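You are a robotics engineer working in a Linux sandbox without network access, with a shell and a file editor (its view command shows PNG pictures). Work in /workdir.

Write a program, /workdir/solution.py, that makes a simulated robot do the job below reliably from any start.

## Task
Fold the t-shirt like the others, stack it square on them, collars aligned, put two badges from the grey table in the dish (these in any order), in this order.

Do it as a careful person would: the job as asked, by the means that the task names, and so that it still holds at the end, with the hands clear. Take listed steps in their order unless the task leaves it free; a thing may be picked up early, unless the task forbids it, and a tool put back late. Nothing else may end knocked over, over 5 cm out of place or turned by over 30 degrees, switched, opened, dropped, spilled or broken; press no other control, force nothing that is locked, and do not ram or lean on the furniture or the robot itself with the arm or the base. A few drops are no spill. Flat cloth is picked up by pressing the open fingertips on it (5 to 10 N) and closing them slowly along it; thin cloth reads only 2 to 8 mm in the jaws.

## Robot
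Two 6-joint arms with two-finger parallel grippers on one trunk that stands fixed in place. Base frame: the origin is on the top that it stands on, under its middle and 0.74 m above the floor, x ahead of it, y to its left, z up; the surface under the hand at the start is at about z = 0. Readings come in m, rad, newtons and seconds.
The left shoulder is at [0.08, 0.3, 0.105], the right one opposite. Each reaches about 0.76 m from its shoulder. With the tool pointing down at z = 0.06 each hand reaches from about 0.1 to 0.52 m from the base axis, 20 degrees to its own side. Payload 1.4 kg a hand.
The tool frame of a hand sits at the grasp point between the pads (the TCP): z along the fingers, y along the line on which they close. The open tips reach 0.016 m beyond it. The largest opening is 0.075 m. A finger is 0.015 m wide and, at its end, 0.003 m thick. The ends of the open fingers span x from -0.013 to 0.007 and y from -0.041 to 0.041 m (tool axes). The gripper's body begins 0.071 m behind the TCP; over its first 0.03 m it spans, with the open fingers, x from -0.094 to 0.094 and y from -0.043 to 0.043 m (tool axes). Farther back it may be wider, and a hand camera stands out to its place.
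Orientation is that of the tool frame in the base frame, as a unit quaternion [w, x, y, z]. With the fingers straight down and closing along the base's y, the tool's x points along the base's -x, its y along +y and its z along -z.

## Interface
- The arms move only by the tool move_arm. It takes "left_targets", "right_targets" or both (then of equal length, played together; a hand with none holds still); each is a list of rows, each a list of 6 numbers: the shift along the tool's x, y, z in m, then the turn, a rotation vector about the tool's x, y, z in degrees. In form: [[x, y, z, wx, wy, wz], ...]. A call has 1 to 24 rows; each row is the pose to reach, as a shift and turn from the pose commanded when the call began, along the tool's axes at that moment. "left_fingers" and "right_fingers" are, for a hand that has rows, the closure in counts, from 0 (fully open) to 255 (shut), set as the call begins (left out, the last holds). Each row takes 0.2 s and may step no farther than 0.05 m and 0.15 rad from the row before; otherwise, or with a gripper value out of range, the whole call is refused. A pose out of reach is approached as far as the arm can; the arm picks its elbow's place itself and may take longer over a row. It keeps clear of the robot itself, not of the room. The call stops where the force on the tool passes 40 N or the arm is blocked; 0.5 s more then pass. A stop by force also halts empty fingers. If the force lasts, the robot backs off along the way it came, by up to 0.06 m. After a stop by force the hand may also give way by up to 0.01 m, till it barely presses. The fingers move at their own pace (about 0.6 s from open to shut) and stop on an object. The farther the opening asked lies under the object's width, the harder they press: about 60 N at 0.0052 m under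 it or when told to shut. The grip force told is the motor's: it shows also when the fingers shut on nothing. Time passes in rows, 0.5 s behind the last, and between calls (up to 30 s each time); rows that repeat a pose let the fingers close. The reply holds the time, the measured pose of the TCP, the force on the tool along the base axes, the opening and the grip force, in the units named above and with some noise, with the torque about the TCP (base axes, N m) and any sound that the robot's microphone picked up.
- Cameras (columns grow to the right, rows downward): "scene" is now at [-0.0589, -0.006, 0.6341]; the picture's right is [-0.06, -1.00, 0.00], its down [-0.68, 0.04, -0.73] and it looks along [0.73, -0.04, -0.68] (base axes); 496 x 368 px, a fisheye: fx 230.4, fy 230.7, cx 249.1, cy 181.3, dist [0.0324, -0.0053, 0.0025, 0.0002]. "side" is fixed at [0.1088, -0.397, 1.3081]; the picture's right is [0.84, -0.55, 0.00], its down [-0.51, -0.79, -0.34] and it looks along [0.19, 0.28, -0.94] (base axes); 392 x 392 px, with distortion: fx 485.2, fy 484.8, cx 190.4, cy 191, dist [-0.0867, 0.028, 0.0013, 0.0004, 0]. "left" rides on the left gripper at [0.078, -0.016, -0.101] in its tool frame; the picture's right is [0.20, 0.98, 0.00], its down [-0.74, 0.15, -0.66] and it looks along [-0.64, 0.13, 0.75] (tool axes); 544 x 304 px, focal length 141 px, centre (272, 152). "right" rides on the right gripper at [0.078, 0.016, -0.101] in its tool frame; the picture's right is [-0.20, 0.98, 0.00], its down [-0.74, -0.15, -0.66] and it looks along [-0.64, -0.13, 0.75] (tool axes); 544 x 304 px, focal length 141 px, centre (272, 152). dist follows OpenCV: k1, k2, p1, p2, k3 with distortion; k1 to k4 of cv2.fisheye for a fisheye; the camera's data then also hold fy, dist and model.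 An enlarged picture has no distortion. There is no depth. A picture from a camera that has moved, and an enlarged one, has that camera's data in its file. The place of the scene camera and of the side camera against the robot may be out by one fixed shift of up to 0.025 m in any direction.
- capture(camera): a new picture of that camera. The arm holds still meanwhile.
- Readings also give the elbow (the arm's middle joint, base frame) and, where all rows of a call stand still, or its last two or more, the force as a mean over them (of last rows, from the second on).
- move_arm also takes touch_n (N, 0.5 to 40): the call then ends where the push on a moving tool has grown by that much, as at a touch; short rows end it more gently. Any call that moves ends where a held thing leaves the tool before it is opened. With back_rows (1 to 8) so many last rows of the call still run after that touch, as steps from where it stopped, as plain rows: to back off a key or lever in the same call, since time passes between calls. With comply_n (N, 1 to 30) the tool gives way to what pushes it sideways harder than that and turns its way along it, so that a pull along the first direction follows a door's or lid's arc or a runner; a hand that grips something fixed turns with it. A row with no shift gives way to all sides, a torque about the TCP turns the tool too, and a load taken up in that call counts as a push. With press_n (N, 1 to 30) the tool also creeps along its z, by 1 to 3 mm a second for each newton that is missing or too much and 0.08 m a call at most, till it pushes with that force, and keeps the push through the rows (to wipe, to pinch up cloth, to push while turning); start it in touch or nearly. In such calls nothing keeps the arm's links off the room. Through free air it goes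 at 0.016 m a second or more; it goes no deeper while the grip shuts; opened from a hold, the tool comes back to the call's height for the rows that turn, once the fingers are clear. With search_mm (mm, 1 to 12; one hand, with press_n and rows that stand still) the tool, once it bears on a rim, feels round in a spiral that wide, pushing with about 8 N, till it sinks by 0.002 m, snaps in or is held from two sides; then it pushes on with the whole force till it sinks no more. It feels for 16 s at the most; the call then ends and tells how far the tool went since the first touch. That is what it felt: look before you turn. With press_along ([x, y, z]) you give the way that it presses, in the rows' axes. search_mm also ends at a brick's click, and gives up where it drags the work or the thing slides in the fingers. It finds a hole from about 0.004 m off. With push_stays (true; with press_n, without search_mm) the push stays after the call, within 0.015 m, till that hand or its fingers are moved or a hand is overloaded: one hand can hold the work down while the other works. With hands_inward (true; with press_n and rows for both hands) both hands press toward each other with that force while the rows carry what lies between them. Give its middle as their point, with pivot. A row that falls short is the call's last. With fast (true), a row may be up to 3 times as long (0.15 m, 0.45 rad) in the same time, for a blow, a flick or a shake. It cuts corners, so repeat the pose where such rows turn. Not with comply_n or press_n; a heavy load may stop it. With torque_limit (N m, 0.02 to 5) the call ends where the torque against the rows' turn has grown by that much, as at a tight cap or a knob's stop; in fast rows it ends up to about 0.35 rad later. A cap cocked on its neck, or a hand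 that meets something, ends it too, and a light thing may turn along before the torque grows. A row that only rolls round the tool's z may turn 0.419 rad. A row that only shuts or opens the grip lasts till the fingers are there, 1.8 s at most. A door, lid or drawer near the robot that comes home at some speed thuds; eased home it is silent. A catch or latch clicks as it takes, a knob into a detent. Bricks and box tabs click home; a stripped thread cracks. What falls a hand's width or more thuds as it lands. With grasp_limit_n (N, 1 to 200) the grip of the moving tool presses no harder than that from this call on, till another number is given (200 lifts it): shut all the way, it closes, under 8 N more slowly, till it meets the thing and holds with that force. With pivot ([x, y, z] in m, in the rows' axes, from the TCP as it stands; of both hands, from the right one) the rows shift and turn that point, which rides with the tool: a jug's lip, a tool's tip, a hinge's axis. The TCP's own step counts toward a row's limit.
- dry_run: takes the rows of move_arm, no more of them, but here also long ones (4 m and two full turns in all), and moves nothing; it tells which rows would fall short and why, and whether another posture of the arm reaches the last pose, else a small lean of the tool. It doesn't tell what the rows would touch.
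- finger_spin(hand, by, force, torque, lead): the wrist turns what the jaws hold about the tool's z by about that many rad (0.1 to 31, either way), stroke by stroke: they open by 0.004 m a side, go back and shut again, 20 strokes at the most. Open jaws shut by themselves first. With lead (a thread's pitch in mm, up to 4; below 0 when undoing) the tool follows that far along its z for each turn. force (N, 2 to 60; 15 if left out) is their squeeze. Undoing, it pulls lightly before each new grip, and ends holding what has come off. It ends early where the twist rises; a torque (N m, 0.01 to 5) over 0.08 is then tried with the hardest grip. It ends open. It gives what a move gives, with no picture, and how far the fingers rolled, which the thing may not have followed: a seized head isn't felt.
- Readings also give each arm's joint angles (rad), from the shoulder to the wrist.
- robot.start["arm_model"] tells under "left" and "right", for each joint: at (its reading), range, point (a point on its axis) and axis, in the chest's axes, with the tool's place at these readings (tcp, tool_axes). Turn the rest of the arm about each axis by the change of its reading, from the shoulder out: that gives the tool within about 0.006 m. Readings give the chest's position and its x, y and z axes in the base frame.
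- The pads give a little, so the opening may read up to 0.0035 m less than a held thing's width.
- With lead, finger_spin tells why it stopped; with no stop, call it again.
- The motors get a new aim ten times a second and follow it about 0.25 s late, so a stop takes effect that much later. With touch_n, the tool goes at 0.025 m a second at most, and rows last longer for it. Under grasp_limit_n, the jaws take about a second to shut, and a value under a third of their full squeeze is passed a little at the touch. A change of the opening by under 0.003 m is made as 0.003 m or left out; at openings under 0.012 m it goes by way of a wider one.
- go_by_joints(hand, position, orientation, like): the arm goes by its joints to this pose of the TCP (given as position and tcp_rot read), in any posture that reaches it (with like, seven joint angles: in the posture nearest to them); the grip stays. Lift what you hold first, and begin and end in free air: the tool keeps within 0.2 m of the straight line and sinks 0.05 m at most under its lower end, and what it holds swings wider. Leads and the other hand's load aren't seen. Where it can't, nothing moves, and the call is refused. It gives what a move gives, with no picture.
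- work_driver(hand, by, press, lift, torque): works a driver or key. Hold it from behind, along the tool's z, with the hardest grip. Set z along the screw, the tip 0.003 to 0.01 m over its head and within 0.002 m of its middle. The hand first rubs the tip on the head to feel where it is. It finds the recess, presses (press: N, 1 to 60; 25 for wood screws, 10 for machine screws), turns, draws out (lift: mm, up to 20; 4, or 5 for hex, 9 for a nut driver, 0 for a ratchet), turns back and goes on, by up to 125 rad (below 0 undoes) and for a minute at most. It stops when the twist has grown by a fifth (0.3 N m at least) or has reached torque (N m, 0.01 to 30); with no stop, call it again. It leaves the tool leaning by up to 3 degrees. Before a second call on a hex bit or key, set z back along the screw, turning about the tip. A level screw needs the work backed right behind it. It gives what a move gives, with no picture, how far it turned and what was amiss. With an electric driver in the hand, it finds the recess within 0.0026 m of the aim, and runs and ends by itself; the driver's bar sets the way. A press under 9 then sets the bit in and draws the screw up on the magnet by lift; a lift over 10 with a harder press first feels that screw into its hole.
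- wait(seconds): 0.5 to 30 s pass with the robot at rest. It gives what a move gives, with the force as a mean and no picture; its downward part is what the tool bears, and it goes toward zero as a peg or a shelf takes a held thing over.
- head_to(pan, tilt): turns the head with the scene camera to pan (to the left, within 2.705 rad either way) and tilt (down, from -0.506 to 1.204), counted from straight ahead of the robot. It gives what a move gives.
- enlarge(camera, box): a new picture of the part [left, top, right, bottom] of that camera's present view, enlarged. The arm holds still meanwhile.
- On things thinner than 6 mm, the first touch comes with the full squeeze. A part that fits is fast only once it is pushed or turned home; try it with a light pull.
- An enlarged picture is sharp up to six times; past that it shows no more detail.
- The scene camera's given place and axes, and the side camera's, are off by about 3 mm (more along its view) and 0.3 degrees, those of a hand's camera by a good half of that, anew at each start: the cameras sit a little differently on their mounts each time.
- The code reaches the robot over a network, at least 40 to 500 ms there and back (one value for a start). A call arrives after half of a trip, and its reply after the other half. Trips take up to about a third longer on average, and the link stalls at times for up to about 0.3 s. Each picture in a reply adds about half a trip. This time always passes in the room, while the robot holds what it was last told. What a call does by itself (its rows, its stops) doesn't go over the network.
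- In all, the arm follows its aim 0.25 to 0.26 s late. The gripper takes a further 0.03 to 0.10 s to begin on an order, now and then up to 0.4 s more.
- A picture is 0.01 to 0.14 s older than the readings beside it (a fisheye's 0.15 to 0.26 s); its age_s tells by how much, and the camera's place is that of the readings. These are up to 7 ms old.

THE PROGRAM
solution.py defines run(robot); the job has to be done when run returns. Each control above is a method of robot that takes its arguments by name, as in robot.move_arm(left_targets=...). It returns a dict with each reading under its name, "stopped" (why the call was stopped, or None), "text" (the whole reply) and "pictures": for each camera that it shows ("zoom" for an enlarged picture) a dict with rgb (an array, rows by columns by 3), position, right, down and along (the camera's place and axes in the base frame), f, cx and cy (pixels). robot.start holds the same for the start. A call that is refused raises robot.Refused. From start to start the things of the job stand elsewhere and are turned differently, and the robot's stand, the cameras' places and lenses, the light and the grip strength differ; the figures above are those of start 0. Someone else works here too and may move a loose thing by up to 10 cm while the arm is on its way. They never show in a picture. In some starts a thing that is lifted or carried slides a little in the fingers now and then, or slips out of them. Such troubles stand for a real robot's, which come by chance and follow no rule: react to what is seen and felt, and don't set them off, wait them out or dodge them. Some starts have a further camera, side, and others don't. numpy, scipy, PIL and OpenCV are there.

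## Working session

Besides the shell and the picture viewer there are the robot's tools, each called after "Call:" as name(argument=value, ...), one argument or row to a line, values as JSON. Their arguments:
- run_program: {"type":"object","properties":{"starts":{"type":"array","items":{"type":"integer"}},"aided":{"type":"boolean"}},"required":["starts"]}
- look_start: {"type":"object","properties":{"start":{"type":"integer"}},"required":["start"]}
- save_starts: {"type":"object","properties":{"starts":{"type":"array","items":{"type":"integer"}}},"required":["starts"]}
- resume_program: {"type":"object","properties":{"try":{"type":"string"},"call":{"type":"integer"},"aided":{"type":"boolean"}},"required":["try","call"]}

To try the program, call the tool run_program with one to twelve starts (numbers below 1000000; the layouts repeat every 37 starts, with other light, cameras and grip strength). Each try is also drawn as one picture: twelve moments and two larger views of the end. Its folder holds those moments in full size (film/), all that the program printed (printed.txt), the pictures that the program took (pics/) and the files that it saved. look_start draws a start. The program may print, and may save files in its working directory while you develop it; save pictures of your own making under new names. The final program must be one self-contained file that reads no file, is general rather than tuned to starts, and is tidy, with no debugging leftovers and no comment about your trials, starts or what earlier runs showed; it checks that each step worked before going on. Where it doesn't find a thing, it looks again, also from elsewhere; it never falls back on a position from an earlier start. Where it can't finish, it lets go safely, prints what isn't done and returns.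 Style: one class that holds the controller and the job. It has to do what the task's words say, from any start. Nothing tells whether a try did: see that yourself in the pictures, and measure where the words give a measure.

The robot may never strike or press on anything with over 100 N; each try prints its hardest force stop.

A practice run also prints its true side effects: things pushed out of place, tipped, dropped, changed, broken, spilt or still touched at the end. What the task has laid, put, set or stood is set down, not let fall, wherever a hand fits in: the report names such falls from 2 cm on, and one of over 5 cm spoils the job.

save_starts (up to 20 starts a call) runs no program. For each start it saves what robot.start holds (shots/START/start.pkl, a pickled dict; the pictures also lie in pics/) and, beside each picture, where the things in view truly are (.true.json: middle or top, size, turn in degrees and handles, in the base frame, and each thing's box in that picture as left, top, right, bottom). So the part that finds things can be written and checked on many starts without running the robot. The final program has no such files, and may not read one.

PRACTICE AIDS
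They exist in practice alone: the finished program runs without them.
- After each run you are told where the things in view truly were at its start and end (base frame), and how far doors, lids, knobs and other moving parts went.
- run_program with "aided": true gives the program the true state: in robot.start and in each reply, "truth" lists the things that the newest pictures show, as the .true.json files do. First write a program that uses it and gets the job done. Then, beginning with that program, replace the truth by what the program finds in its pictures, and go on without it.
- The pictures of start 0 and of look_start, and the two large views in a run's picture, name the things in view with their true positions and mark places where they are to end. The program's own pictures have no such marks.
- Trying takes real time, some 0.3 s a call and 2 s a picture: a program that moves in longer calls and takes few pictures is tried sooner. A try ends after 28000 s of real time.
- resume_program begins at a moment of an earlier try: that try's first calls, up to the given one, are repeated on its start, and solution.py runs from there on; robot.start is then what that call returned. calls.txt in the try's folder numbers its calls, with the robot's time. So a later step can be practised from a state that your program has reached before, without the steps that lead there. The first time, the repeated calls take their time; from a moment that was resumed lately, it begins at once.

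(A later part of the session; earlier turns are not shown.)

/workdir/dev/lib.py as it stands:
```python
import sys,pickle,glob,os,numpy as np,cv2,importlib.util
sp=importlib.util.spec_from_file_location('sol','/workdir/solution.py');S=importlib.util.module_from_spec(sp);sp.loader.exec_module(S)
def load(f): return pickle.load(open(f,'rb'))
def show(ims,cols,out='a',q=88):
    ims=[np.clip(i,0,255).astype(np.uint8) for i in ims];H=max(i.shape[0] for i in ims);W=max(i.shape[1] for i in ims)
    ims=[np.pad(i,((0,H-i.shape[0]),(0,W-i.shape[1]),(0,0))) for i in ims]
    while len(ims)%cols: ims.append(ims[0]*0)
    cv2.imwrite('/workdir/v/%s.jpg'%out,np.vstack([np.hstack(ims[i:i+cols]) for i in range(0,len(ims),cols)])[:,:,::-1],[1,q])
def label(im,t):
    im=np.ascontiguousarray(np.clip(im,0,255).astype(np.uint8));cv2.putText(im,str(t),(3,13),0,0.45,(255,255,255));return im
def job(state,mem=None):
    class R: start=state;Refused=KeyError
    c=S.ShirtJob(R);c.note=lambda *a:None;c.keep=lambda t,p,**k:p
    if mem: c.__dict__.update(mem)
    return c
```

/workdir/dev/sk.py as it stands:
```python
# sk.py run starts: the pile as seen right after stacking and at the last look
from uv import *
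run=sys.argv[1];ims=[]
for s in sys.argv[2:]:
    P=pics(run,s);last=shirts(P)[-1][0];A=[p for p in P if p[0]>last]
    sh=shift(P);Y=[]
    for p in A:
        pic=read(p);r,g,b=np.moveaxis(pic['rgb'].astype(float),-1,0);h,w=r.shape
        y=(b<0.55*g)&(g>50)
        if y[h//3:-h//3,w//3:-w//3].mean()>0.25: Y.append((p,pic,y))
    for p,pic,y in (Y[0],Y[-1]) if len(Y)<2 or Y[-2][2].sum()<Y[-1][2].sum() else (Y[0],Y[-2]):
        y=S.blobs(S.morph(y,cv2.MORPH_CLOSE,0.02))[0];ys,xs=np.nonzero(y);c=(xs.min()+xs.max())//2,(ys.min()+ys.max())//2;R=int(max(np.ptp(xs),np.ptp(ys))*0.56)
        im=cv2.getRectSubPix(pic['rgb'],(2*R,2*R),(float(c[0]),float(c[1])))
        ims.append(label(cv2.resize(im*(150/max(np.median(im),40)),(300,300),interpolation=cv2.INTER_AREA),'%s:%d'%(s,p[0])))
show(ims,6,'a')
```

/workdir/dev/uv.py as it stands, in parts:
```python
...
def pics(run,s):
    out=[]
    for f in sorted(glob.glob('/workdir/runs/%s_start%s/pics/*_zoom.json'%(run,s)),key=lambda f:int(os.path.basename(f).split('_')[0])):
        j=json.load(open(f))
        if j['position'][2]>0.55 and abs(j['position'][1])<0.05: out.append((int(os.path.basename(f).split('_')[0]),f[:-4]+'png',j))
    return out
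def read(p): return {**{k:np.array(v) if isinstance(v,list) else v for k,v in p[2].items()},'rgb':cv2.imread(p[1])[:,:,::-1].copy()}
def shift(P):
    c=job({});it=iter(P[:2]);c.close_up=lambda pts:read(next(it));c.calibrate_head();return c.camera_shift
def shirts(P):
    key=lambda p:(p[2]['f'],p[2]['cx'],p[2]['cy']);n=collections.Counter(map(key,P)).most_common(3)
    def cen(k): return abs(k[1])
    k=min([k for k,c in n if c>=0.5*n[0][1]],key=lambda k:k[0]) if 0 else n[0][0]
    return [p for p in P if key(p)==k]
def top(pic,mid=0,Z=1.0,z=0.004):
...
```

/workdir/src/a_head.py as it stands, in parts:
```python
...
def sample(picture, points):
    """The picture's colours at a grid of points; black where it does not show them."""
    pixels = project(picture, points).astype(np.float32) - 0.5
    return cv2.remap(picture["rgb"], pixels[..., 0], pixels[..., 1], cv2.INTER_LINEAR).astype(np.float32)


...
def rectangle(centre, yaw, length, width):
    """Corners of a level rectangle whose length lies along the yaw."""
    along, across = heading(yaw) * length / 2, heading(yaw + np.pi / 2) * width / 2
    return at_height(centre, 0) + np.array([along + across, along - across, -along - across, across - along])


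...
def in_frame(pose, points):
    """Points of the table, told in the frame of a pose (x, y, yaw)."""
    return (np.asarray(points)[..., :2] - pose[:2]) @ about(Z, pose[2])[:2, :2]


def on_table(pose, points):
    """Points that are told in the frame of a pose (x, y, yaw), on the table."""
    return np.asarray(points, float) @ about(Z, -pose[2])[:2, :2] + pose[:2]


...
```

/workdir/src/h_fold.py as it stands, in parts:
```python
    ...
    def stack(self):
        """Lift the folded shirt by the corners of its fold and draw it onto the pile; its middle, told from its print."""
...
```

Call:
run_program(
  starts=[219,286,335,403,469,537,610,688,750,843,895,993],
)

```text
start 219: the program ran to its end; ended at 1848 s after 1033 calls; force stops 0; side effects: none; picture: runs/065_start219/film.png
truly, at the start (base frame, m): yellow t-shirt middle [0.311, -0.186, 0.022], its own corners (two of the hem, then the upper outer ends) [[0.364, -0.17, 0.003], [0.306, -0.191, 0.002], [0.287, -0.12, 0.001], [0.338, -0.306, 0.002]], the middle of its top edge [0.26, -0.214, 0.002], 22% lying open; badge middle [0.397, -0.503, 0.008], turned 148.0 degrees; badge dish top [0.072, -0.529, 0.004], turned 22.0 degrees; badge middle [0.393, -0.348, 0.008], turned 13.0 degrees; dish middle [0.072, -0.529, 0.015], turned 22.0 degrees; folded yellow t-shirt middle [0.264, 0.234, 0.052], turned 90.0 degrees; folded yellow t-shirt middle [0.256, 0.229, 0.031], turned 91.0 degrees; folded yellow t-shirt middle [0.264, 0.237, 0.01], turned 89.0 degrees; fire extinguisher middle [0.801, 0.359, 0.07], turned 0.0 degrees
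truly, at the end (base frame, m): yellow t-shirt middle [0.292, 0.232, 0.076], its own corners (two of the hem, then the upper outer ends) [[0.202, 0.193, 0.07], [0.216, 0.271, 0.075], [0.219, 0.235, 0.079], [0.347, 0.122, 0.06]], the middle of its top edge [0.181, 0.234, 0.073], 29% lying open; badge middle [0.048, -0.54, 0.012], turned 109.0 degrees; badge dish top [0.073, -0.53, 0.004], turned 22.0 degrees; badge middle [0.096, -0.522, 0.012], turned -72.0 degrees; folded yellow t-shirt middle [0.283, 0.22, 0.052], turned 86.0 degrees; folded yellow t-shirt middle [0.281, 0.225, 0.031], turned 87.0 degrees; folded yellow t-shirt middle [0.281, 0.226, 0.01], turned 88.0 degrees; dish middle [0.073, -0.53, 0.015], turned 22.0 degrees
fold_and_stack: the shirt is not folded neatly
fold_and_stack: the shirt is not folded neatly

start 286: the program ran to its end; ended at 989 s after 678 calls; force stops 0; side effects: none; picture: runs/065_start286/film.png
truly, at the start (base frame, m): yellow t-shirt middle [0.38, -0.082, 0.022], its own corners (two of the hem, then the upper outer ends) [[0.435, -0.073, 0.003], [0.375, -0.086, 0.002], [0.366, -0.013, 0.001], [0.391, -0.204, 0.001]], the middle of its top edge [0.326, -0.103, 0.002], 22% lying open; badge middle [0.471, -0.35, 0.008], turned 2.0 degrees; badge dish top [0.086, -0.507, 0.004], turned -146.0 degrees; badge middle [0.49, -0.513, 0.008], turned 94.0 degrees; dish middle [0.086, -0.507, 0.015], turned -146.0 degrees; folded yellow t-shirt middle [0.277, 0.16, 0.052], turned 122.0 degrees; folded yellow t-shirt middle [0.276, 0.157, 0.031], turned 124.0 degrees; folded yellow t-shirt middle [0.277, 0.165, 0.01], turned 121.0 degrees
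truly, at the end (base frame, m): yellow t-shirt middle [0.303, 0.148, 0.074], its own corners (two of the hem, then the upper outer ends) [[0.278, 0.002, 0.052], [0.28, 0.17, 0.067], [0.28, 0.15, 0.078], [0.286, 0.143, 0.083]], the middle of its top edge [0.195, 0.084, 0.055], 33% lying open; badge middle [0.105, -0.487, 0.012], turned 124.0 degrees; badge dish top [0.086, -0.507, 0.004], turned -146.0 degrees; badge middle [0.058, -0.512, 0.012], turned -57.0 degrees; folded yellow t-shirt middle [0.298, 0.147, 0.052], turned 119.0 degrees; folded yellow t-shirt middle [0.296, 0.152, 0.031], turned 118.0 degrees; folded yellow t-shirt middle [0.297, 0.153, 0.01], turned 118.0 degrees; dish middle [0.086, -0.507, 0.015], turned -146.0 degrees
fold_sides: the arm fell short
fold_and_stack: the shirt is not folded neatly

start 335: the program ran to its end; ended at 740 s after 443 calls; force stops 0; side effects: none; picture: runs/065_start335/film.png
truly, at the start (base frame, m): yellow t-shirt middle [0.424, -0.139, 0.022], its own corners (two of the hem, then the upper outer ends) [[0.479, -0.13, 0.003], [0.419, -0.143, 0.002], [0.409, -0.07, 0.001], [0.436, -0.261, 0.002]], the middle of its top edge [0.371, -0.16, 0.002], 22% lying open; badge middle [0.214, -0.575, 0.008], turned -122.0 degrees; badge dish top [0.007, -0.527, 0.004], turned 41.0 degrees; badge middle [0.539, -0.418, 0.008], turned 176.0 degrees; dish middle [0.007, -0.527, 0.015], turned 41.0 degrees; folded yellow t-shirt middle [0.382, 0.147, 0.052], turned 79.0 degrees; folded yellow t-shirt middle [0.376, 0.15, 0.031], turned 80.0 degrees; folded yellow t-shirt middle [0.383, 0.154, 0.01], turned 78.0 degrees
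truly, at the end (base frame, m): yellow t-shirt middle [0.404, 0.145, 0.075], its own corners (two of the hem, then the upper outer ends) [[0.314, 0.1, 0.075], [0.304, 0.218, 0.073], [0.359, 0.197, 0.072], [0.377, 0.071, 0.071]], the middle of its top edge [0.302, 0.15, 0.068], 28% lying open; badge middle [0.026, -0.504, 0.012], turned 133.0 degrees; badge dish top [0.007, -0.527, 0.004], turned 41.0 degrees; badge middle [-0.011, -0.541, 0.012], turned -51.0 degrees; folded yellow t-shirt middle [0.401, 0.146, 0.052], turned 81.0 degrees; folded yellow t-shirt middle [0.394, 0.159, 0.031], turned 81.0 degrees; folded yellow t-shirt middle [0.394, 0.161, 0.01], turned 81.0 degrees

start 403: the program ran to its end; ended at 574 s after 333 calls; force stops 0; side effects: none; picture: runs/065_start403/film.png
truly, at the start (base frame, m): yellow t-shirt middle [0.404, -0.077, 0.022], its own corners (two of the hem, then the upper outer ends) [[0.46, -0.073, 0.003], [0.398, -0.081, 0.002], [0.396, -0.007, 0.001], [0.404, -0.2, 0.002]], the middle of its top edge [0.349, -0.093, 0.002], 22% lying open; badge middle [0.437, -0.516, 0.008], turned 126.0 degrees; badge dish top [0.015, -0.509, 0.004], turned -115.0 degrees; badge middle [0.219, -0.372, 0.008], turned -90.0 degrees; folded yellow t-shirt middle [0.305, 0.247, 0.052], turned 116.0 degrees; folded yellow t-shirt middle [0.303, 0.244, 0.031], turned 118.0 degrees; folded yellow t-shirt middle [0.305, 0.253, 0.01], turned 115.0 degrees; dish middle [0.015, -0.509, 0.015], turned -115.0 degrees
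truly, at the end (base frame, m): yellow t-shirt middle [0.324, 0.246, 0.077], its own corners (two of the hem, then the upper outer ends) [[0.291, 0.192, 0.081], [0.266, 0.248, 0.074], [0.258, 0.22, 0.071], [0.337, 0.211, 0.092]], the middle of its top edge [0.215, 0.192, 0.064], 31% lying open; badge middle [0.026, -0.487, 0.012], turned -26.0 degrees; badge dish top [0.015, -0.509, 0.004], turned -115.0 degrees; badge middle [0.003, -0.53, 0.012], turned 155.0 degrees; folded yellow t-shirt middle [0.313, 0.241, 0.052], turned 114.0 degrees; folded yellow t-shirt middle [0.311, 0.246, 0.031], turned 114.0 degrees; folded yellow t-shirt middle [0.313, 0.247, 0.01], turned 114.0 degrees

start 469: the program ran to its end; ended at 846 s after 566 calls; force stops 0; side effects: none; picture: runs/065_start469/film.png
truly, at the start (base frame, m): yellow t-shirt middle [0.214, -0.187, 0.022], its own corners (two of the hem, then the upper outer ends) [[0.158, -0.194, 0.003], [0.219, -0.183, 0.002], [0.226, -0.256, 0.001], [0.206, -0.064, 0.002]], the middle of its top edge [0.268, -0.168, 0.002], 22% lying open; badge middle [0.338, 0.254, 0.008], turned -133.0 degrees; badge dish top [0.53, 0.221, 0.004], turned 99.0 degrees; badge middle [0.114, 0.078, 0.008], turned 153.0 degrees; folded yellow t-shirt middle [0.274, -0.363, 0.052], turned -78.0 degrees; folded yellow t-shirt middle [0.279, -0.352, 0.031], turned -77.0 degrees; folded yellow t-shirt middle [0.276, -0.359, 0.01], turned -80.0 degrees; dish middle [0.53, 0.221, 0.015], turned 99.0 degrees
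truly, at the end (base frame, m): yellow t-shirt middle [0.268, -0.364, 0.077], its own corners (two of the hem, then the upper outer ends) [[0.321, -0.325, 0.078], [0.345, -0.364, 0.072], [0.308, -0.369, 0.076], [0.285, -0.305, 0.071]], the middle of its top edge [0.373, -0.325, 0.064], 29% lying open; badge middle [0.527, 0.25, 0.012], turned -173.0 degrees; badge dish top [0.532, 0.224, 0.004], turned 98.0 degrees; badge middle [0.534, 0.199, 0.012], turned -172.0 degrees; folded yellow t-shirt middle [0.272, -0.365, 0.052], turned -69.0 degrees; folded yellow t-shirt middle [0.279, -0.366, 0.031], turned -70.0 degrees; folded yellow t-shirt middle [0.28, -0.365, 0.01], turned -70.0 degrees; dish middle [0.532, 0.224, 0.015], turned 98.0 degrees
fold_and_stack: the shirt is not folded neatly

start 537: the program ran to its end; ended at 655 s after 434 calls; force stops 0; side effects: none; picture: runs/065_start537/film.png
truly, at the start (base frame, m): yellow t-shirt middle [0.343, -0.053, 0.022], its own corners (two of the hem, then the upper outer ends) [[0.382, -0.012, 0.003], [0.342, -0.06, 0.002], [0.29, -0.008, 0.001], [0.428, -0.143, 0.001]], the middle of its top edge [0.314, -0.103, 0.002], 22% lying open; badge middle [0.415, -0.306, 0.008], turned -14.0 degrees; badge dish top [0.121, -0.564, 0.004], turned -54.0 degrees; badge middle [0.252, -0.22, 0.008], turned -27.0 degrees; folded yellow t-shirt middle [0.33, 0.223, 0.052], turned 72.0 degrees; folded yellow t-shirt middle [0.325, 0.222, 0.031], turned 73.0 degrees; folded yellow t-shirt middle [0.332, 0.224, 0.01], turned 70.0 degrees; dish middle [0.121, -0.564, 0.015], turned -54.0 degrees; fire extinguisher middle [0.801, 0.459, 0.07], turned 0.0 degrees
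truly, at the end (base frame, m): yellow t-shirt middle [0.346, 0.217, 0.078], its own corners (two of the hem, then the upper outer ends) [[0.295, 0.21, 0.072], [0.296, 0.268, 0.079], [0.319, 0.23, 0.067], [0.289, 0.158, 0.077]], the middle of its top edge [0.242, 0.255, 0.064], 28% lying open; badge middle [0.133, -0.585, 0.012], turned -148.0 degrees; badge dish top [0.121, -0.564, 0.004], turned -54.0 degrees; badge middle [0.101, -0.543, 0.012], turned -148.0 degrees; folded yellow t-shirt middle [0.334, 0.226, 0.052], turned 75.0 degrees; folded yellow t-shirt middle [0.335, 0.231, 0.031], turned 76.0 degrees; folded yellow t-shirt middle [0.339, 0.23, 0.01], turned 75.0 degrees; dish middle [0.121, -0.564, 0.015], turned -54.0 degrees

start 610: the program ran to its end; ended at 552 s after 313 calls; force stops 0; side effects: none; picture: runs/065_start610/film.png
truly, at the start (base frame, m): yellow t-shirt middle [0.339, 0.055, 0.022], its own corners (two of the hem, then the upper outer ends) [[0.391, 0.078, 0.003], [0.335, 0.05, 0.002], [0.308, 0.118, 0.001], [0.381, -0.061, 0.002]], the middle of its top edge [0.293, 0.021, 0.002], 22% lying open; badge middle [0.389, -0.364, 0.008], turned 71.0 degrees; badge dish top [0.205, -0.16, 0.004], turned 136.0 degrees; badge middle [0.232, -0.312, 0.008], turned 116.0 degrees; folded yellow t-shirt middle [0.291, 0.318, 0.052], turned 69.0 degrees; folded yellow t-shirt middle [0.286, 0.316, 0.031], turned 70.0 degrees; folded yellow t-shirt middle [0.294, 0.318, 0.01], turned 68.0 degrees; dish middle [0.205, -0.16, 0.015], turned 136.0 degrees
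truly, at the end (base frame, m): yellow t-shirt middle [0.301, 0.322, 0.076], its own corners (two of the hem, then the upper outer ends) [[0.227, 0.334, 0.068], [0.25, 0.37, 0.076], [0.337, 0.419, 0.074], [0.237, 0.348, 0.073]], the middle of its top edge [0.21, 0.38, 0.066], 28% lying open; badge middle [0.22, -0.182, 0.012], turned -135.0 degrees; badge dish top [0.202, -0.163, 0.004], turned 136.0 degrees; badge middle [0.179, -0.148, 0.012], turned 45.0 degrees; folded yellow t-shirt middle [0.296, 0.322, 0.052], turned 64.0 degrees; folded yellow t-shirt middle [0.295, 0.319, 0.031], turned 65.0 degrees; folded yellow t-shirt middle [0.297, 0.319, 0.01], turned 65.0 degrees; dish middle [0.202, -0.163, 0.015], turned 136.0 degrees

start 688: the program ran to its end; ended at 652 s after 427 calls; force stops 0; side effects: none; picture: runs/065_start688/film.png
truly, at the start (base frame, m): yellow t-shirt middle [0.265, 0.252, 0.022], its own corners (two of the hem, then the upper outer ends) [[0.319, 0.267, 0.003], [0.26, 0.247, 0.002], [0.242, 0.319, 0.001], [0.29, 0.132, 0.002]], the middle of its top edge [0.214, 0.225, 0.002], 22% lying open; badge middle [0.395, -0.319, 0.008], turned 12.0 degrees; badge dish top [0.232, 0.015, 0.004], turned -76.0 degrees; badge middle [0.222, -0.165, 0.008], turned 137.0 degrees; dish middle [0.232, 0.015, 0.015], turned -76.0 degrees; folded yellow t-shirt middle [0.228, 0.61, 0.052], turned 63.0 degrees; folded yellow t-shirt middle [0.223, 0.604, 0.031], turned 64.0 degrees; folded yellow t-shirt middle [0.231, 0.607, 0.01], turned 61.0 degrees
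truly, at the end (base frame, m): yellow t-shirt middle [0.238, 0.593, 0.076], its own corners (two of the hem, then the upper outer ends) [[0.187, 0.602, 0.09], [0.208, 0.63, 0.076], [0.242, 0.675, 0.07], [0.196, 0.581, 0.081]], the middle of its top edge [0.138, 0.66, 0.064], 31% lying open; badge middle [0.24, -0.006, 0.012], turned -166.0 degrees; badge dish top [0.231, 0.017, 0.004], turned -75.0 degrees; badge middle [0.226, 0.043, 0.012], turned 14.0 degrees; folded yellow t-shirt middle [0.229, 0.599, 0.052], turned 56.0 degrees; folded yellow t-shirt middle [0.228, 0.596, 0.031], turned 56.0 degrees; dish middle [0.231, 0.017, 0.015], turned -75.0 degrees; folded yellow t-shirt middle [0.228, 0.593, 0.01], turned 56.0 degrees

start 750: the program ran to its end; ended at 526 s after 377 calls; force stops 0; side effects: none; picture: runs/065_start750/film.png
truly, at the start (base frame, m): yellow t-shirt middle [0.312, 0.162, 0.022], its own corners (two of the hem, then the upper outer ends) [[0.365, 0.178, 0.003], [0.307, 0.157, 0.002], [0.288, 0.228, 0.001], [0.339, 0.042, 0.001]], the middle of its top edge [0.261, 0.134, 0.002], 22% lying open; badge middle [0.229, -0.097, 0.008], turned 83.0 degrees; badge dish top [0.419, -0.101, 0.004], turned -177.0 degrees; badge middle [0.396, -0.242, 0.008], turned 30.0 degrees; dish middle [0.419, -0.101, 0.015], turned -177.0 degrees; folded yellow t-shirt middle [0.338, 0.585, 0.052], turned 109.0 degrees; folded yellow t-shirt middle [0.334, 0.58, 0.031], turned 111.0 degrees; folded yellow t-shirt middle [0.337, 0.586, 0.01], turned 108.0 degrees
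truly, at the end (base frame, m): yellow t-shirt middle [0.364, 0.577, 0.077], its own corners (two of the hem, then the upper outer ends) [[0.315, 0.5, 0.075], [0.314, 0.567, 0.077], [0.352, 0.599, 0.086], [0.319, 0.555, 0.068]], the middle of its top edge [0.256, 0.534, 0.064], 29% lying open; badge middle [0.393, -0.107, 0.012], turned 92.0 degrees; badge dish top [0.419, -0.107, 0.004], turned -177.0 degrees; badge middle [0.445, -0.111, 0.012], turned 91.0 degrees; dish middle [0.419, -0.107, 0.015], turned -177.0 degrees; folded yellow t-shirt middle [0.346, 0.573, 0.052], turned 108.0 degrees; folded yellow t-shirt middle [0.341, 0.567, 0.031], turned 108.0 degrees; folded yellow t-shirt middle [0.345, 0.565, 0.01], turned 107.0 degrees

start 843: the program ran to its end; ended at 570 s after 364 calls; force stops 0; side effects: none; picture: runs/065_start843/film.png
truly, at the start (base frame, m): yellow t-shirt middle [0.389, 0.013, 0.022], its own corners (two of the hem, then the upper outer ends) [[0.439, 0.038, 0.003], [0.385, 0.007, 0.002], [0.355, 0.074, 0.001], [0.436, -0.101, 0.002]], the middle of its top edge [0.344, -0.023, 0.002], 22% lying open; badge middle [0.455, -0.296, 0.008], turned -87.0 degrees; badge dish top [0.196, -0.462, 0.004], turned 126.0 degrees; badge middle [0.375, -0.188, 0.008], turned -173.0 degrees; folded yellow t-shirt middle [0.28, 0.27, 0.052], turned 61.0 degrees; folded yellow t-shirt middle [0.276, 0.264, 0.031], turned 62.0 degrees; folded yellow t-shirt middle [0.284, 0.267, 0.01], turned 60.0 degrees; dish middle [0.196, -0.462, 0.015], turned 126.0 degrees
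truly, at the end (base frame, m): yellow t-shirt middle [0.299, 0.258, 0.077], its own corners (two of the hem, then the upper outer ends) [[0.234, 0.278, 0.078], [0.29, 0.276, 0.071], [0.268, 0.311, 0.07], [0.248, 0.224, 0.074]], the middle of its top edge [0.195, 0.297, 0.066], 30% lying open; badge middle [0.174, -0.443, 0.012], turned 36.0 degrees; badge dish top [0.196, -0.462, 0.004], turned 126.0 degrees; badge middle [0.21, -0.48, 0.012], turned -146.0 degrees; folded yellow t-shirt middle [0.287, 0.258, 0.052], turned 66.0 degrees; folded yellow t-shirt middle [0.289, 0.258, 0.031], turned 66.0 degrees; folded yellow t-shirt middle [0.291, 0.257, 0.01], turned 66.0 degrees; dish middle [0.196, -0.462, 0.015], turned 126.0 degrees

start 895: the program ran to its end; ended at 494 s after 327 calls; force stops 0; side effects: none; picture: runs/065_start895/film.png
truly, at the start (base frame, m): yellow t-shirt middle [0.349, 0.276, 0.022], its own corners (two of the hem, then the upper outer ends) [[0.401, 0.298, 0.003], [0.345, 0.271, 0.002], [0.318, 0.339, 0.001], [0.391, 0.16, 0.002]], the middle of its top edge [0.303, 0.242, 0.002], 22% lying open; badge middle [0.093, -0.151, 0.008], turned -71.0 degrees; badge dish top [0.396, -0.051, 0.004], turned 149.0 degrees; badge middle [0.303, -0.264, 0.008], turned 81.0 degrees; folded yellow t-shirt middle [0.337, 0.521, 0.052], turned 113.0 degrees; folded yellow t-shirt middle [0.334, 0.518, 0.031], turned 114.0 degrees; folded yellow t-shirt middle [0.336, 0.524, 0.01], turned 111.0 degrees; dish middle [0.396, -0.051, 0.015], turned 149.0 degrees
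truly, at the end (base frame, m): yellow t-shirt middle [0.35, 0.519, 0.075], its own corners (two of the hem, then the upper outer ends) [[0.27, 0.475, 0.074], [0.244, 0.546, 0.076], [0.311, 0.574, 0.079], [0.323, 0.449, 0.083]], the middle of its top edge [0.242, 0.494, 0.064], 31% lying open; badge middle [0.374, -0.034, 0.012], turned 58.0 degrees; badge dish top [0.397, -0.047, 0.004], turned 148.0 degrees; badge middle [0.416, -0.062, 0.012], turned 57.0 degrees; folded yellow t-shirt middle [0.345, 0.509, 0.052], turned 110.0 degrees; folded yellow t-shirt middle [0.342, 0.506, 0.031], turned 111.0 degrees; folded yellow t-shirt middle [0.345, 0.506, 0.01], turned 110.0 degrees; dish middle [0.397, -0.047, 0.015], turned 148.0 degrees

start 993: the program ran to its end; ended at 644 s after 416 calls; force stops 0; side effects: none; picture: runs/065_start993/film.png
truly, at the start (base frame, m): yellow t-shirt middle [0.347, 0.141, 0.022], its own corners (two of the hem, then the upper outer ends) [[0.394, 0.17, 0.003], [0.344, 0.135, 0.002], [0.307, 0.199, 0.001], [0.405, 0.032, 0.002]], the middle of its top edge [0.306, 0.101, 0.002], 22% lying open; badge middle [0.455, -0.353, 0.008], turned -59.0 degrees; badge dish top [0.245, -0.096, 0.004], turned -163.0 degrees; badge middle [0.171, -0.218, 0.008], turned 156.0 degrees; folded yellow t-shirt middle [0.329, 0.396, 0.052], turned 118.0 degrees; folded yellow t-shirt middle [0.327, 0.394, 0.031], turned 119.0 degrees; folded yellow t-shirt middle [0.329, 0.402, 0.01], turned 116.0 degrees; dish middle [0.245, -0.096, 0.015], turned -163.0 degrees
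truly, at the end (base frame, m): yellow t-shirt middle [0.338, 0.407, 0.076], its own corners (two of the hem, then the upper outer ends) [[0.298, 0.33, 0.073], [0.271, 0.442, 0.071], [0.278, 0.382, 0.066], [0.273, 0.4, 0.086]], the middle of its top edge [0.237, 0.354, 0.064], 31% lying open; badge middle [0.268, -0.092, 0.012], turned -75.0 degrees; badge dish top [0.244, -0.103, 0.004], turned -164.0 degrees; badge middle [0.22, -0.107, 0.012], turned 106.0 degrees; folded yellow t-shirt middle [0.332, 0.398, 0.052], turned 117.0 degrees; folded yellow t-shirt middle [0.33, 0.396, 0.031], turned 119.0 degrees; folded yellow t-shirt middle [0.334, 0.398, 0.01], turned 117.0 degrees; dish middle [0.244, -0.103, 0.015], turned -164.0 degrees
```

```bash
cd /workdir/dev && python3 sk.py 065 219 286 335 403 469 537 610 688 750 843 895 993; python3 uv.py b 065 219 286 469 335
```

```text
Traceback (most recent call last):
  File "/workdir/dev/sk.py", line 11, in <module>
    for p,pic,y in (Y[0],Y[-1]) if len(Y)<2 or Y[-2][2].sum()<Y[-1][2].sum() else (Y[0],Y[-2]):
                    ~^^^
IndexError: list index out of range
```

View /workdir/v/a.jpg

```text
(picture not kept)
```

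```bash
cd /workdir/dev && sed -i 's/return \[p for p in P if key(p)==k\]/k=min([k for k,c in collections.Counter(map(key,P)).items() if c>=8],key=lambda k:k[0]);return [p for p in P if key(p)==k]/' uv.py && python3 - <<'EOF'
from uv import *
for s in (219,286,335,403,469,537,610,688,750,843,895,993):
    P=pics('065',s);key=lambda p:(round(p[2]['f']),round(p[2]['cx']),round(p[2]['cy']))
    print(s,collections.Counter(map(key,P)).most_common(3),shirts(P)[-1][0],P[-1][0])
T={219:([0.292,0.232],[[0.202,0.193,0.07],[0.216,0.271,0.075],[0.219,0.235,0.079],[0.347,0.122,0.06],[0.181,0.234,0.073]],[0.283,0.22,86],[0.281,0.225]),
286:([0.303,0.148],[[0.278,0.002,0.052],[0.28,0.17,0.067],[0.28,0.15,0.078],[0.286,0.143,0.083],[0.195,0.084,0.055]],[0.298,0.147,119],[0.296,0.152]),
335:([0.404,0.145],[[0.314,0.1,0.075],[0.304,0.218,0.073],[0.359,0.197,0.072],[0.377,0.071,0.071],[0.302,0.15,0.068]],[0.401,0.146,81],0),
403:([0.324,0.246],[[0.291,0.192,0.081],[0.266,0.248,0.074],[0.258,0.22,0.071],[0.337,0.211,0.092],[0.215,0.192,0.064]],[0.313,0.241,114],0),
469:([0.268,-0.364],[[0.321,-0.325,0.078],[0.345,-0.364,0.072],[0.308,-0.369,0.076],[0.285,-0.305,0.071],[0.373,-0.325,0.064]],[0.272,-0.365,-69],0),
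537:([0.346,0.217],[[0.295,0.21,0.072],[0.296,0.268,0.079],[0.319,0.23,0.067],[0.289,0.158,0.077],[0.242,0.255,0.064]],[0.334,0.226,75],0),
610:([0.301,0.322],[[0.227,0.334,0.068],[0.25,0.37,0.076],[0.337,0.419,0.074],[0.237,0.348,0.073],[0.21,0.38,0.066]],[0.296,0.322,64],0),
688:([0.238,0.593],[[0.187,0.602,0.09],[0.208,0.63,0.076],[0.242,0.675,0.07],[0.196,0.581,0.081],[0.138,0.66,0.064]],[0.229,0.599,56],0),
750:([0.364,0.577],[[0.315,0.5,0.075],[0.314,0.567,0.077],[0.352,0.599,0.086],[0.319,0.555,0.068],[0.256,0.534,0.064]],[0.346,0.573,108],0),
843:([0.299,0.258],[[0.234,0.278,0.078],[0.29,0.276,0.071],[0.268,0.311,0.07],[0.248,0.224,0.074],[0.195,0.297,0.066]],[0.287,0.258,66],0),
895:([0.35,0.519],[[0.27,0.475,0.074],[0.244,0.546,0.076],[0.311,0.574,0.079],[0.323,0.449,0.083],[0.242,0.494,0.064]],[0.345,0.509,110],0),
993:([0.338,0.407],[[0.298,0.33,0.073],[0.271,0.442,0.071],[0.278,0.382,0.066],[0.273,0.4,0.086],[0.237,0.354,0.064]],[0.332,0.398,117],0)}
print('pile half sizes 114.5 x 94.5')
for s,(m,C,p,_) in T.items():
    pose=np.array([p[0],p[1],np.radians(p[2]-90)]);C=np.array(C)
    print(s,'mid',(S.in_frame(pose,np.array(m))*1000).round(),'pts',np.c_[S.in_frame(pose,C)*1000,C[:,2]*1000].round().astype(int).tolist())
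EOF
rm ../v/a.jpg; python3 sk.py 065 219 286 335 403 469 537 610 688 750 843 895 993
```

```text
219 [((349, 239, 176), 64), ((186, 97, 97), 13), ((562, 518, 78), 8)] 1096 1097
286 [((345, 239, 166), 42), ((186, 98, 98), 23), ((1534, -422, 220), 5)] 729 730
335 [((347, 234, 170), 24), ((186, 96, 96), 13), ((948, -654, -78), 4)] 487 488
403 [((355, 236, 172), 18), ((229, 116, 138), 5), ((1372, -667, 204), 4)] 303 373
469 [((358, 241, 178), 31), ((325, 335, 127), 11), ((520, -100, 93), 4)] 613 614
537 [((352, 230, 170), 21), ((240, 118, 131), 18), ((640, 502, 125), 4)] 477 478
610 [((357, 235, 174), 15), ((300, 150, 126), 8), ((560, 569, 101), 4)] 350 351
688 [((352, 298, 170), 20), ((373, 185, 111), 9), ((397, 700, 82), 6)] 343 470
750 [((351, 264, 171), 18), ((343, 168, 113), 9), ((1455, -413, 144), 6)] 415 416
843 [((261, 130, 134), 27), ((357, 235, 174), 17), ((1532, -493, 216), 3)] 403 404
895 [((350, 309, 164), 16), ((376, 196, 109), 10), ((1506, -317, 118), 8)] 272 365
993 [((353, 252, 171), 24), ((318, 158, 118), 8), ((1526, -462, 213), 7)] 458 459
pile half sizes 114.5 x 94.5
219 mid [ 8. 13.] pts [[-79, -33, 70], [-70, 46, 75], [-65, 10, 79], [71, -93, 60], [-103, 7, 73]]
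286 mid [ 5. -2.] pts [[-88, -117, 52], [-5, 29, 67], [-14, 11, 78], [-12, 2, 83], [-121, -5, 55]]
335 mid [ 3. -1.] pts [[-79, -59, 75], [-107, 56, 73], [-49, 44, 72], [-12, -78, 71], [-98, -12, 68]]
403 mid [12.  0.] pts [[-40, -36, 81], [-40, 26, 74], [-59, 3, 71], [10, -37, 92], [-109, -5, 64]]
469 mid [ 3. -2.] pts [[-60, -20, 78], [-69, 25, 72], [-32, 17, 76], [-34, -51, 71], [-109, -1, 64]]
537 mid [14. -6.] pts [[-34, -26, 72], [-48, 31, 79], [-16, 0, 67], [-26, -77, 77], [-96, 4, 64]]
610 mid [4. 2.] pts [[-67, -19, 68], [-62, 23, 76], [-6, 105, 74], [-64, -2, 73], [-103, 14, 66]]
688 mid [11.  0.] pts [[-36, -21, 90], [-35, 14, 76], [-32, 70, 70], [-17, -33, 81], [-110, 0, 64]]
750 mid [18. -2.] pts [[-52, -60, 75], [-32, 4, 77], [14, 23, 86], [-31, -9, 68], [-98, -9, 64]]
843 mid [11.  5.] pts [[-57, -3, 78], [-5, 18, 71], [-39, 41, 70], [-22, -47, 74], [-100, -2, 66]]
895 mid [8. 8.] pts [[-82, -6, 74], [-82, 69, 76], [-10, 73, 79], [-41, -49, 83], [-102, 21, 64]]
993 mid [9. 5.] pts [[-61, -45, 73], [-34, 67, 71], [-55, 10, 66], [-52, 29, 86], [-105, 4, 64]]Traceback (most recent call last):
  File "/workdir/dev/sk.py", line 11, in <module>
    for p,pic,y in (Y[0],Y[-1]) if len(Y)<2 or Y[-2][2].sum()<Y[-1][2].sum() else (Y[0],Y[-2]):
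                    ~^^^
IndexError: list index out of range
```

```bash
cd /workdir/dev && python3 - <<'EOF'
import re
s=open('uv.py').read()
s=re.sub(r"k=min\(\[k for k,c in collections.*?;return","k=[k for k,c in collections.Counter(map(key,P)).most_common() if abs(k[2]-171)<12 and 335<k[0]<370][0];return",s)
open('uv.py','w').write(s)
EOF
python3 sk.py 065 219 286 335 403 469 537 610 688 750 843 895 993 && python3 uv.py b 065 219 286 469 335; ls -la ../v/a.jpg
```

```text
-rw-r--r-- 1 agent agent 424575 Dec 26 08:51 ../v/a.jpg
```

View /workdir/v/a.jpg

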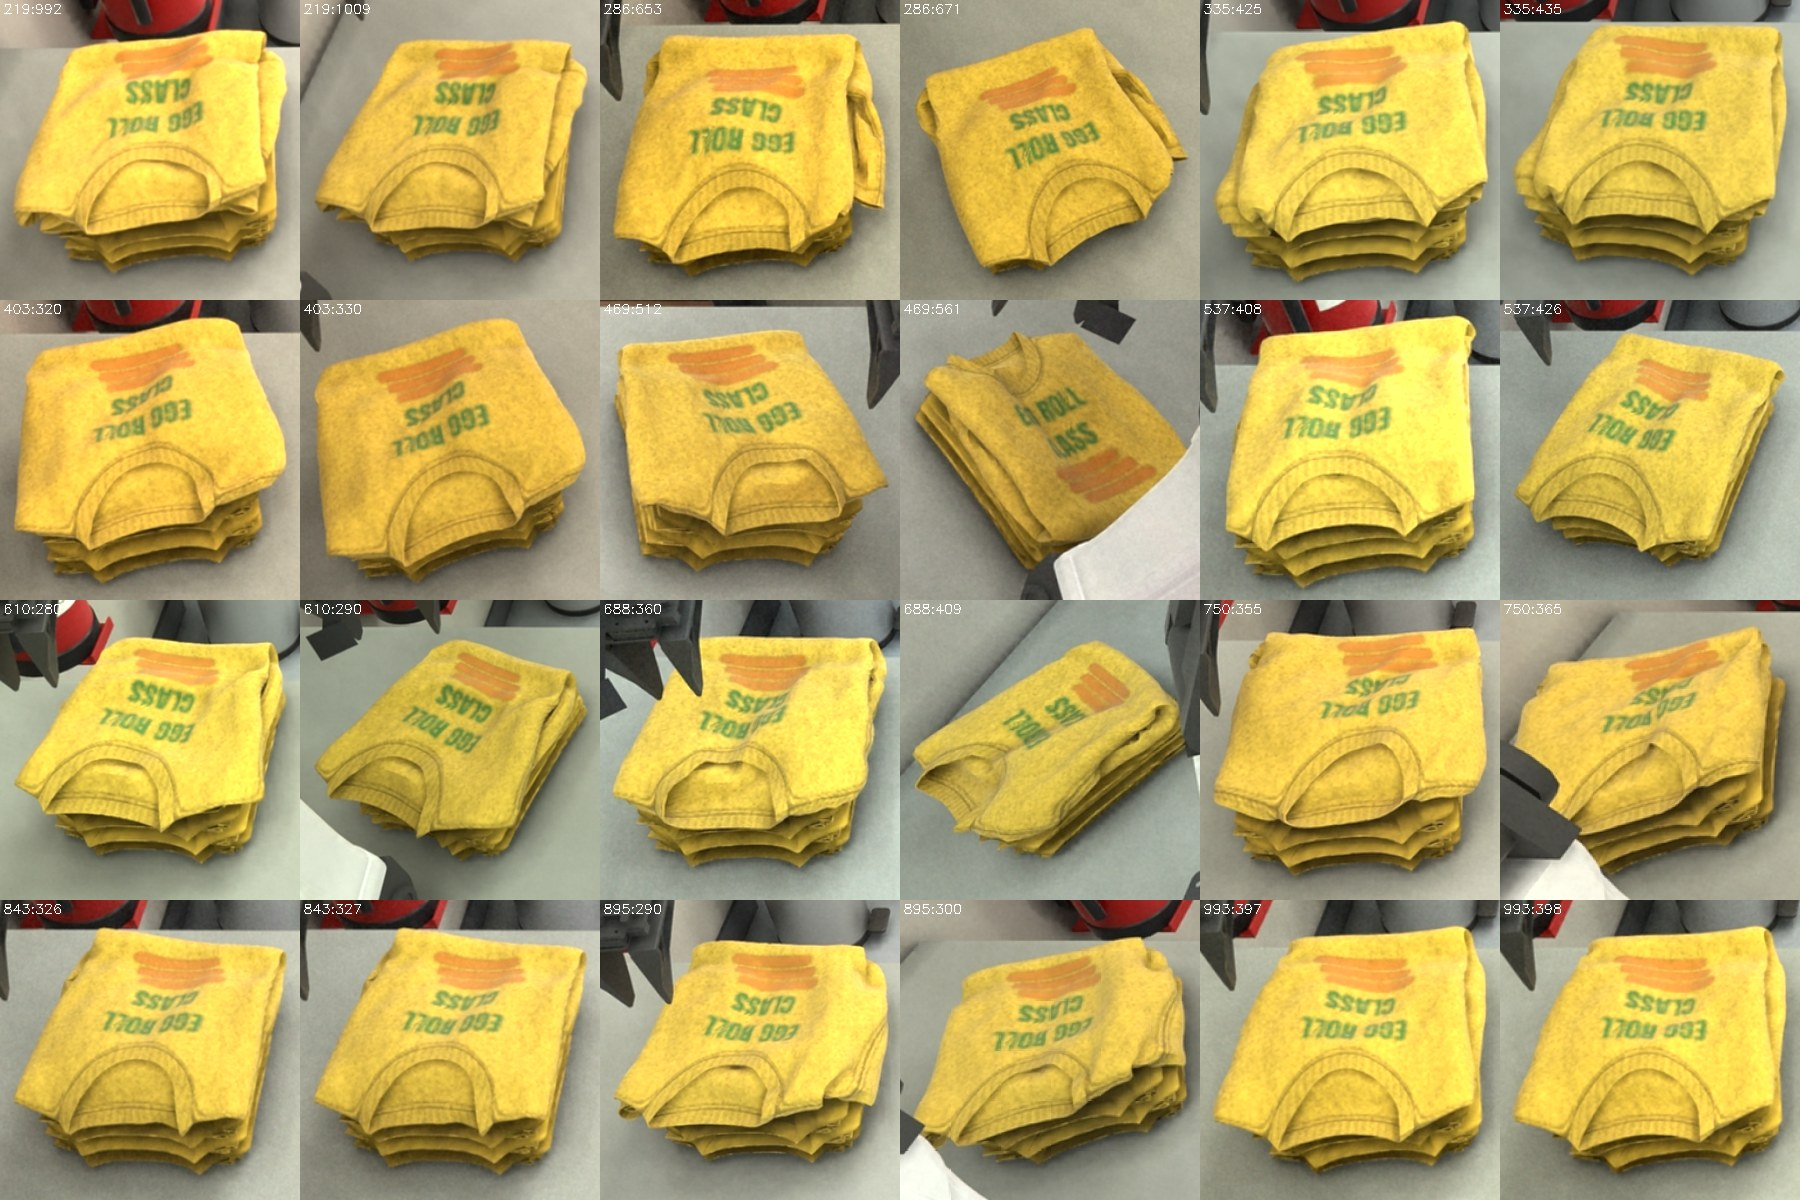

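```bash
cd /workdir/dev && cat > tp.py <<'EOF'
# last look at the stack, redrawn from above in the pile's true frame, with the pile's outline and +15 mm
from uv import *
PL={219:[0.283,0.22,86],286:[0.298,0.147,119],335:[0.401,0.146,81],403:[0.313,0.241,114],469:[0.272,-0.365,-69],537:[0.334,0.226,75],610:[0.296,0.322,64],688:[0.229,0.599,56],750:[0.346,0.573,108],843:[0.287,0.258,66],895:[0.345,0.509,110],993:[0.332,0.398,117]}
N={219:1009,286:671,335:435,403:330,469:561,537:426,610:290,688:409,750:365,843:327,895:300,993:398}
ims=[]
for s,p in PL.items():
    P=pics('065',s);sh=shift(P);pic=read([q for q in P if q[0]==N[s]][0]);pic['position']=pic['position']+sh
    pose=np.array([p[0],p[1],np.radians(p[2]-90)]);r=0.0008
    g=np.stack(np.meshgrid(np.arange(0.17,-0.17,-r),np.arange(0.17,-0.17,-r),indexing='ij'),-1)
    w=S.on_table(pose,g.reshape(-1,2)).reshape(g.shape)
    im=S.sample(pic,np.dstack([w,np.full(g.shape[:2],0.074)]));im=label(im*(170/max(np.median(im),40)),s)
    for m,c in((0,(0,0,255)),(0.015,(255,0,0))):
        cv2.rectangle(im,(int((0.17-0.0945-m)/r),int((0.17-0.1145-m)/r)),(int((0.17+0.0945+m)/r),int((0.17+0.1145+m)/r)),c,1)
    ims.append(im)
show(ims,4,'a')
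EOF
python3 tp.py
```

```text
(no output)
```

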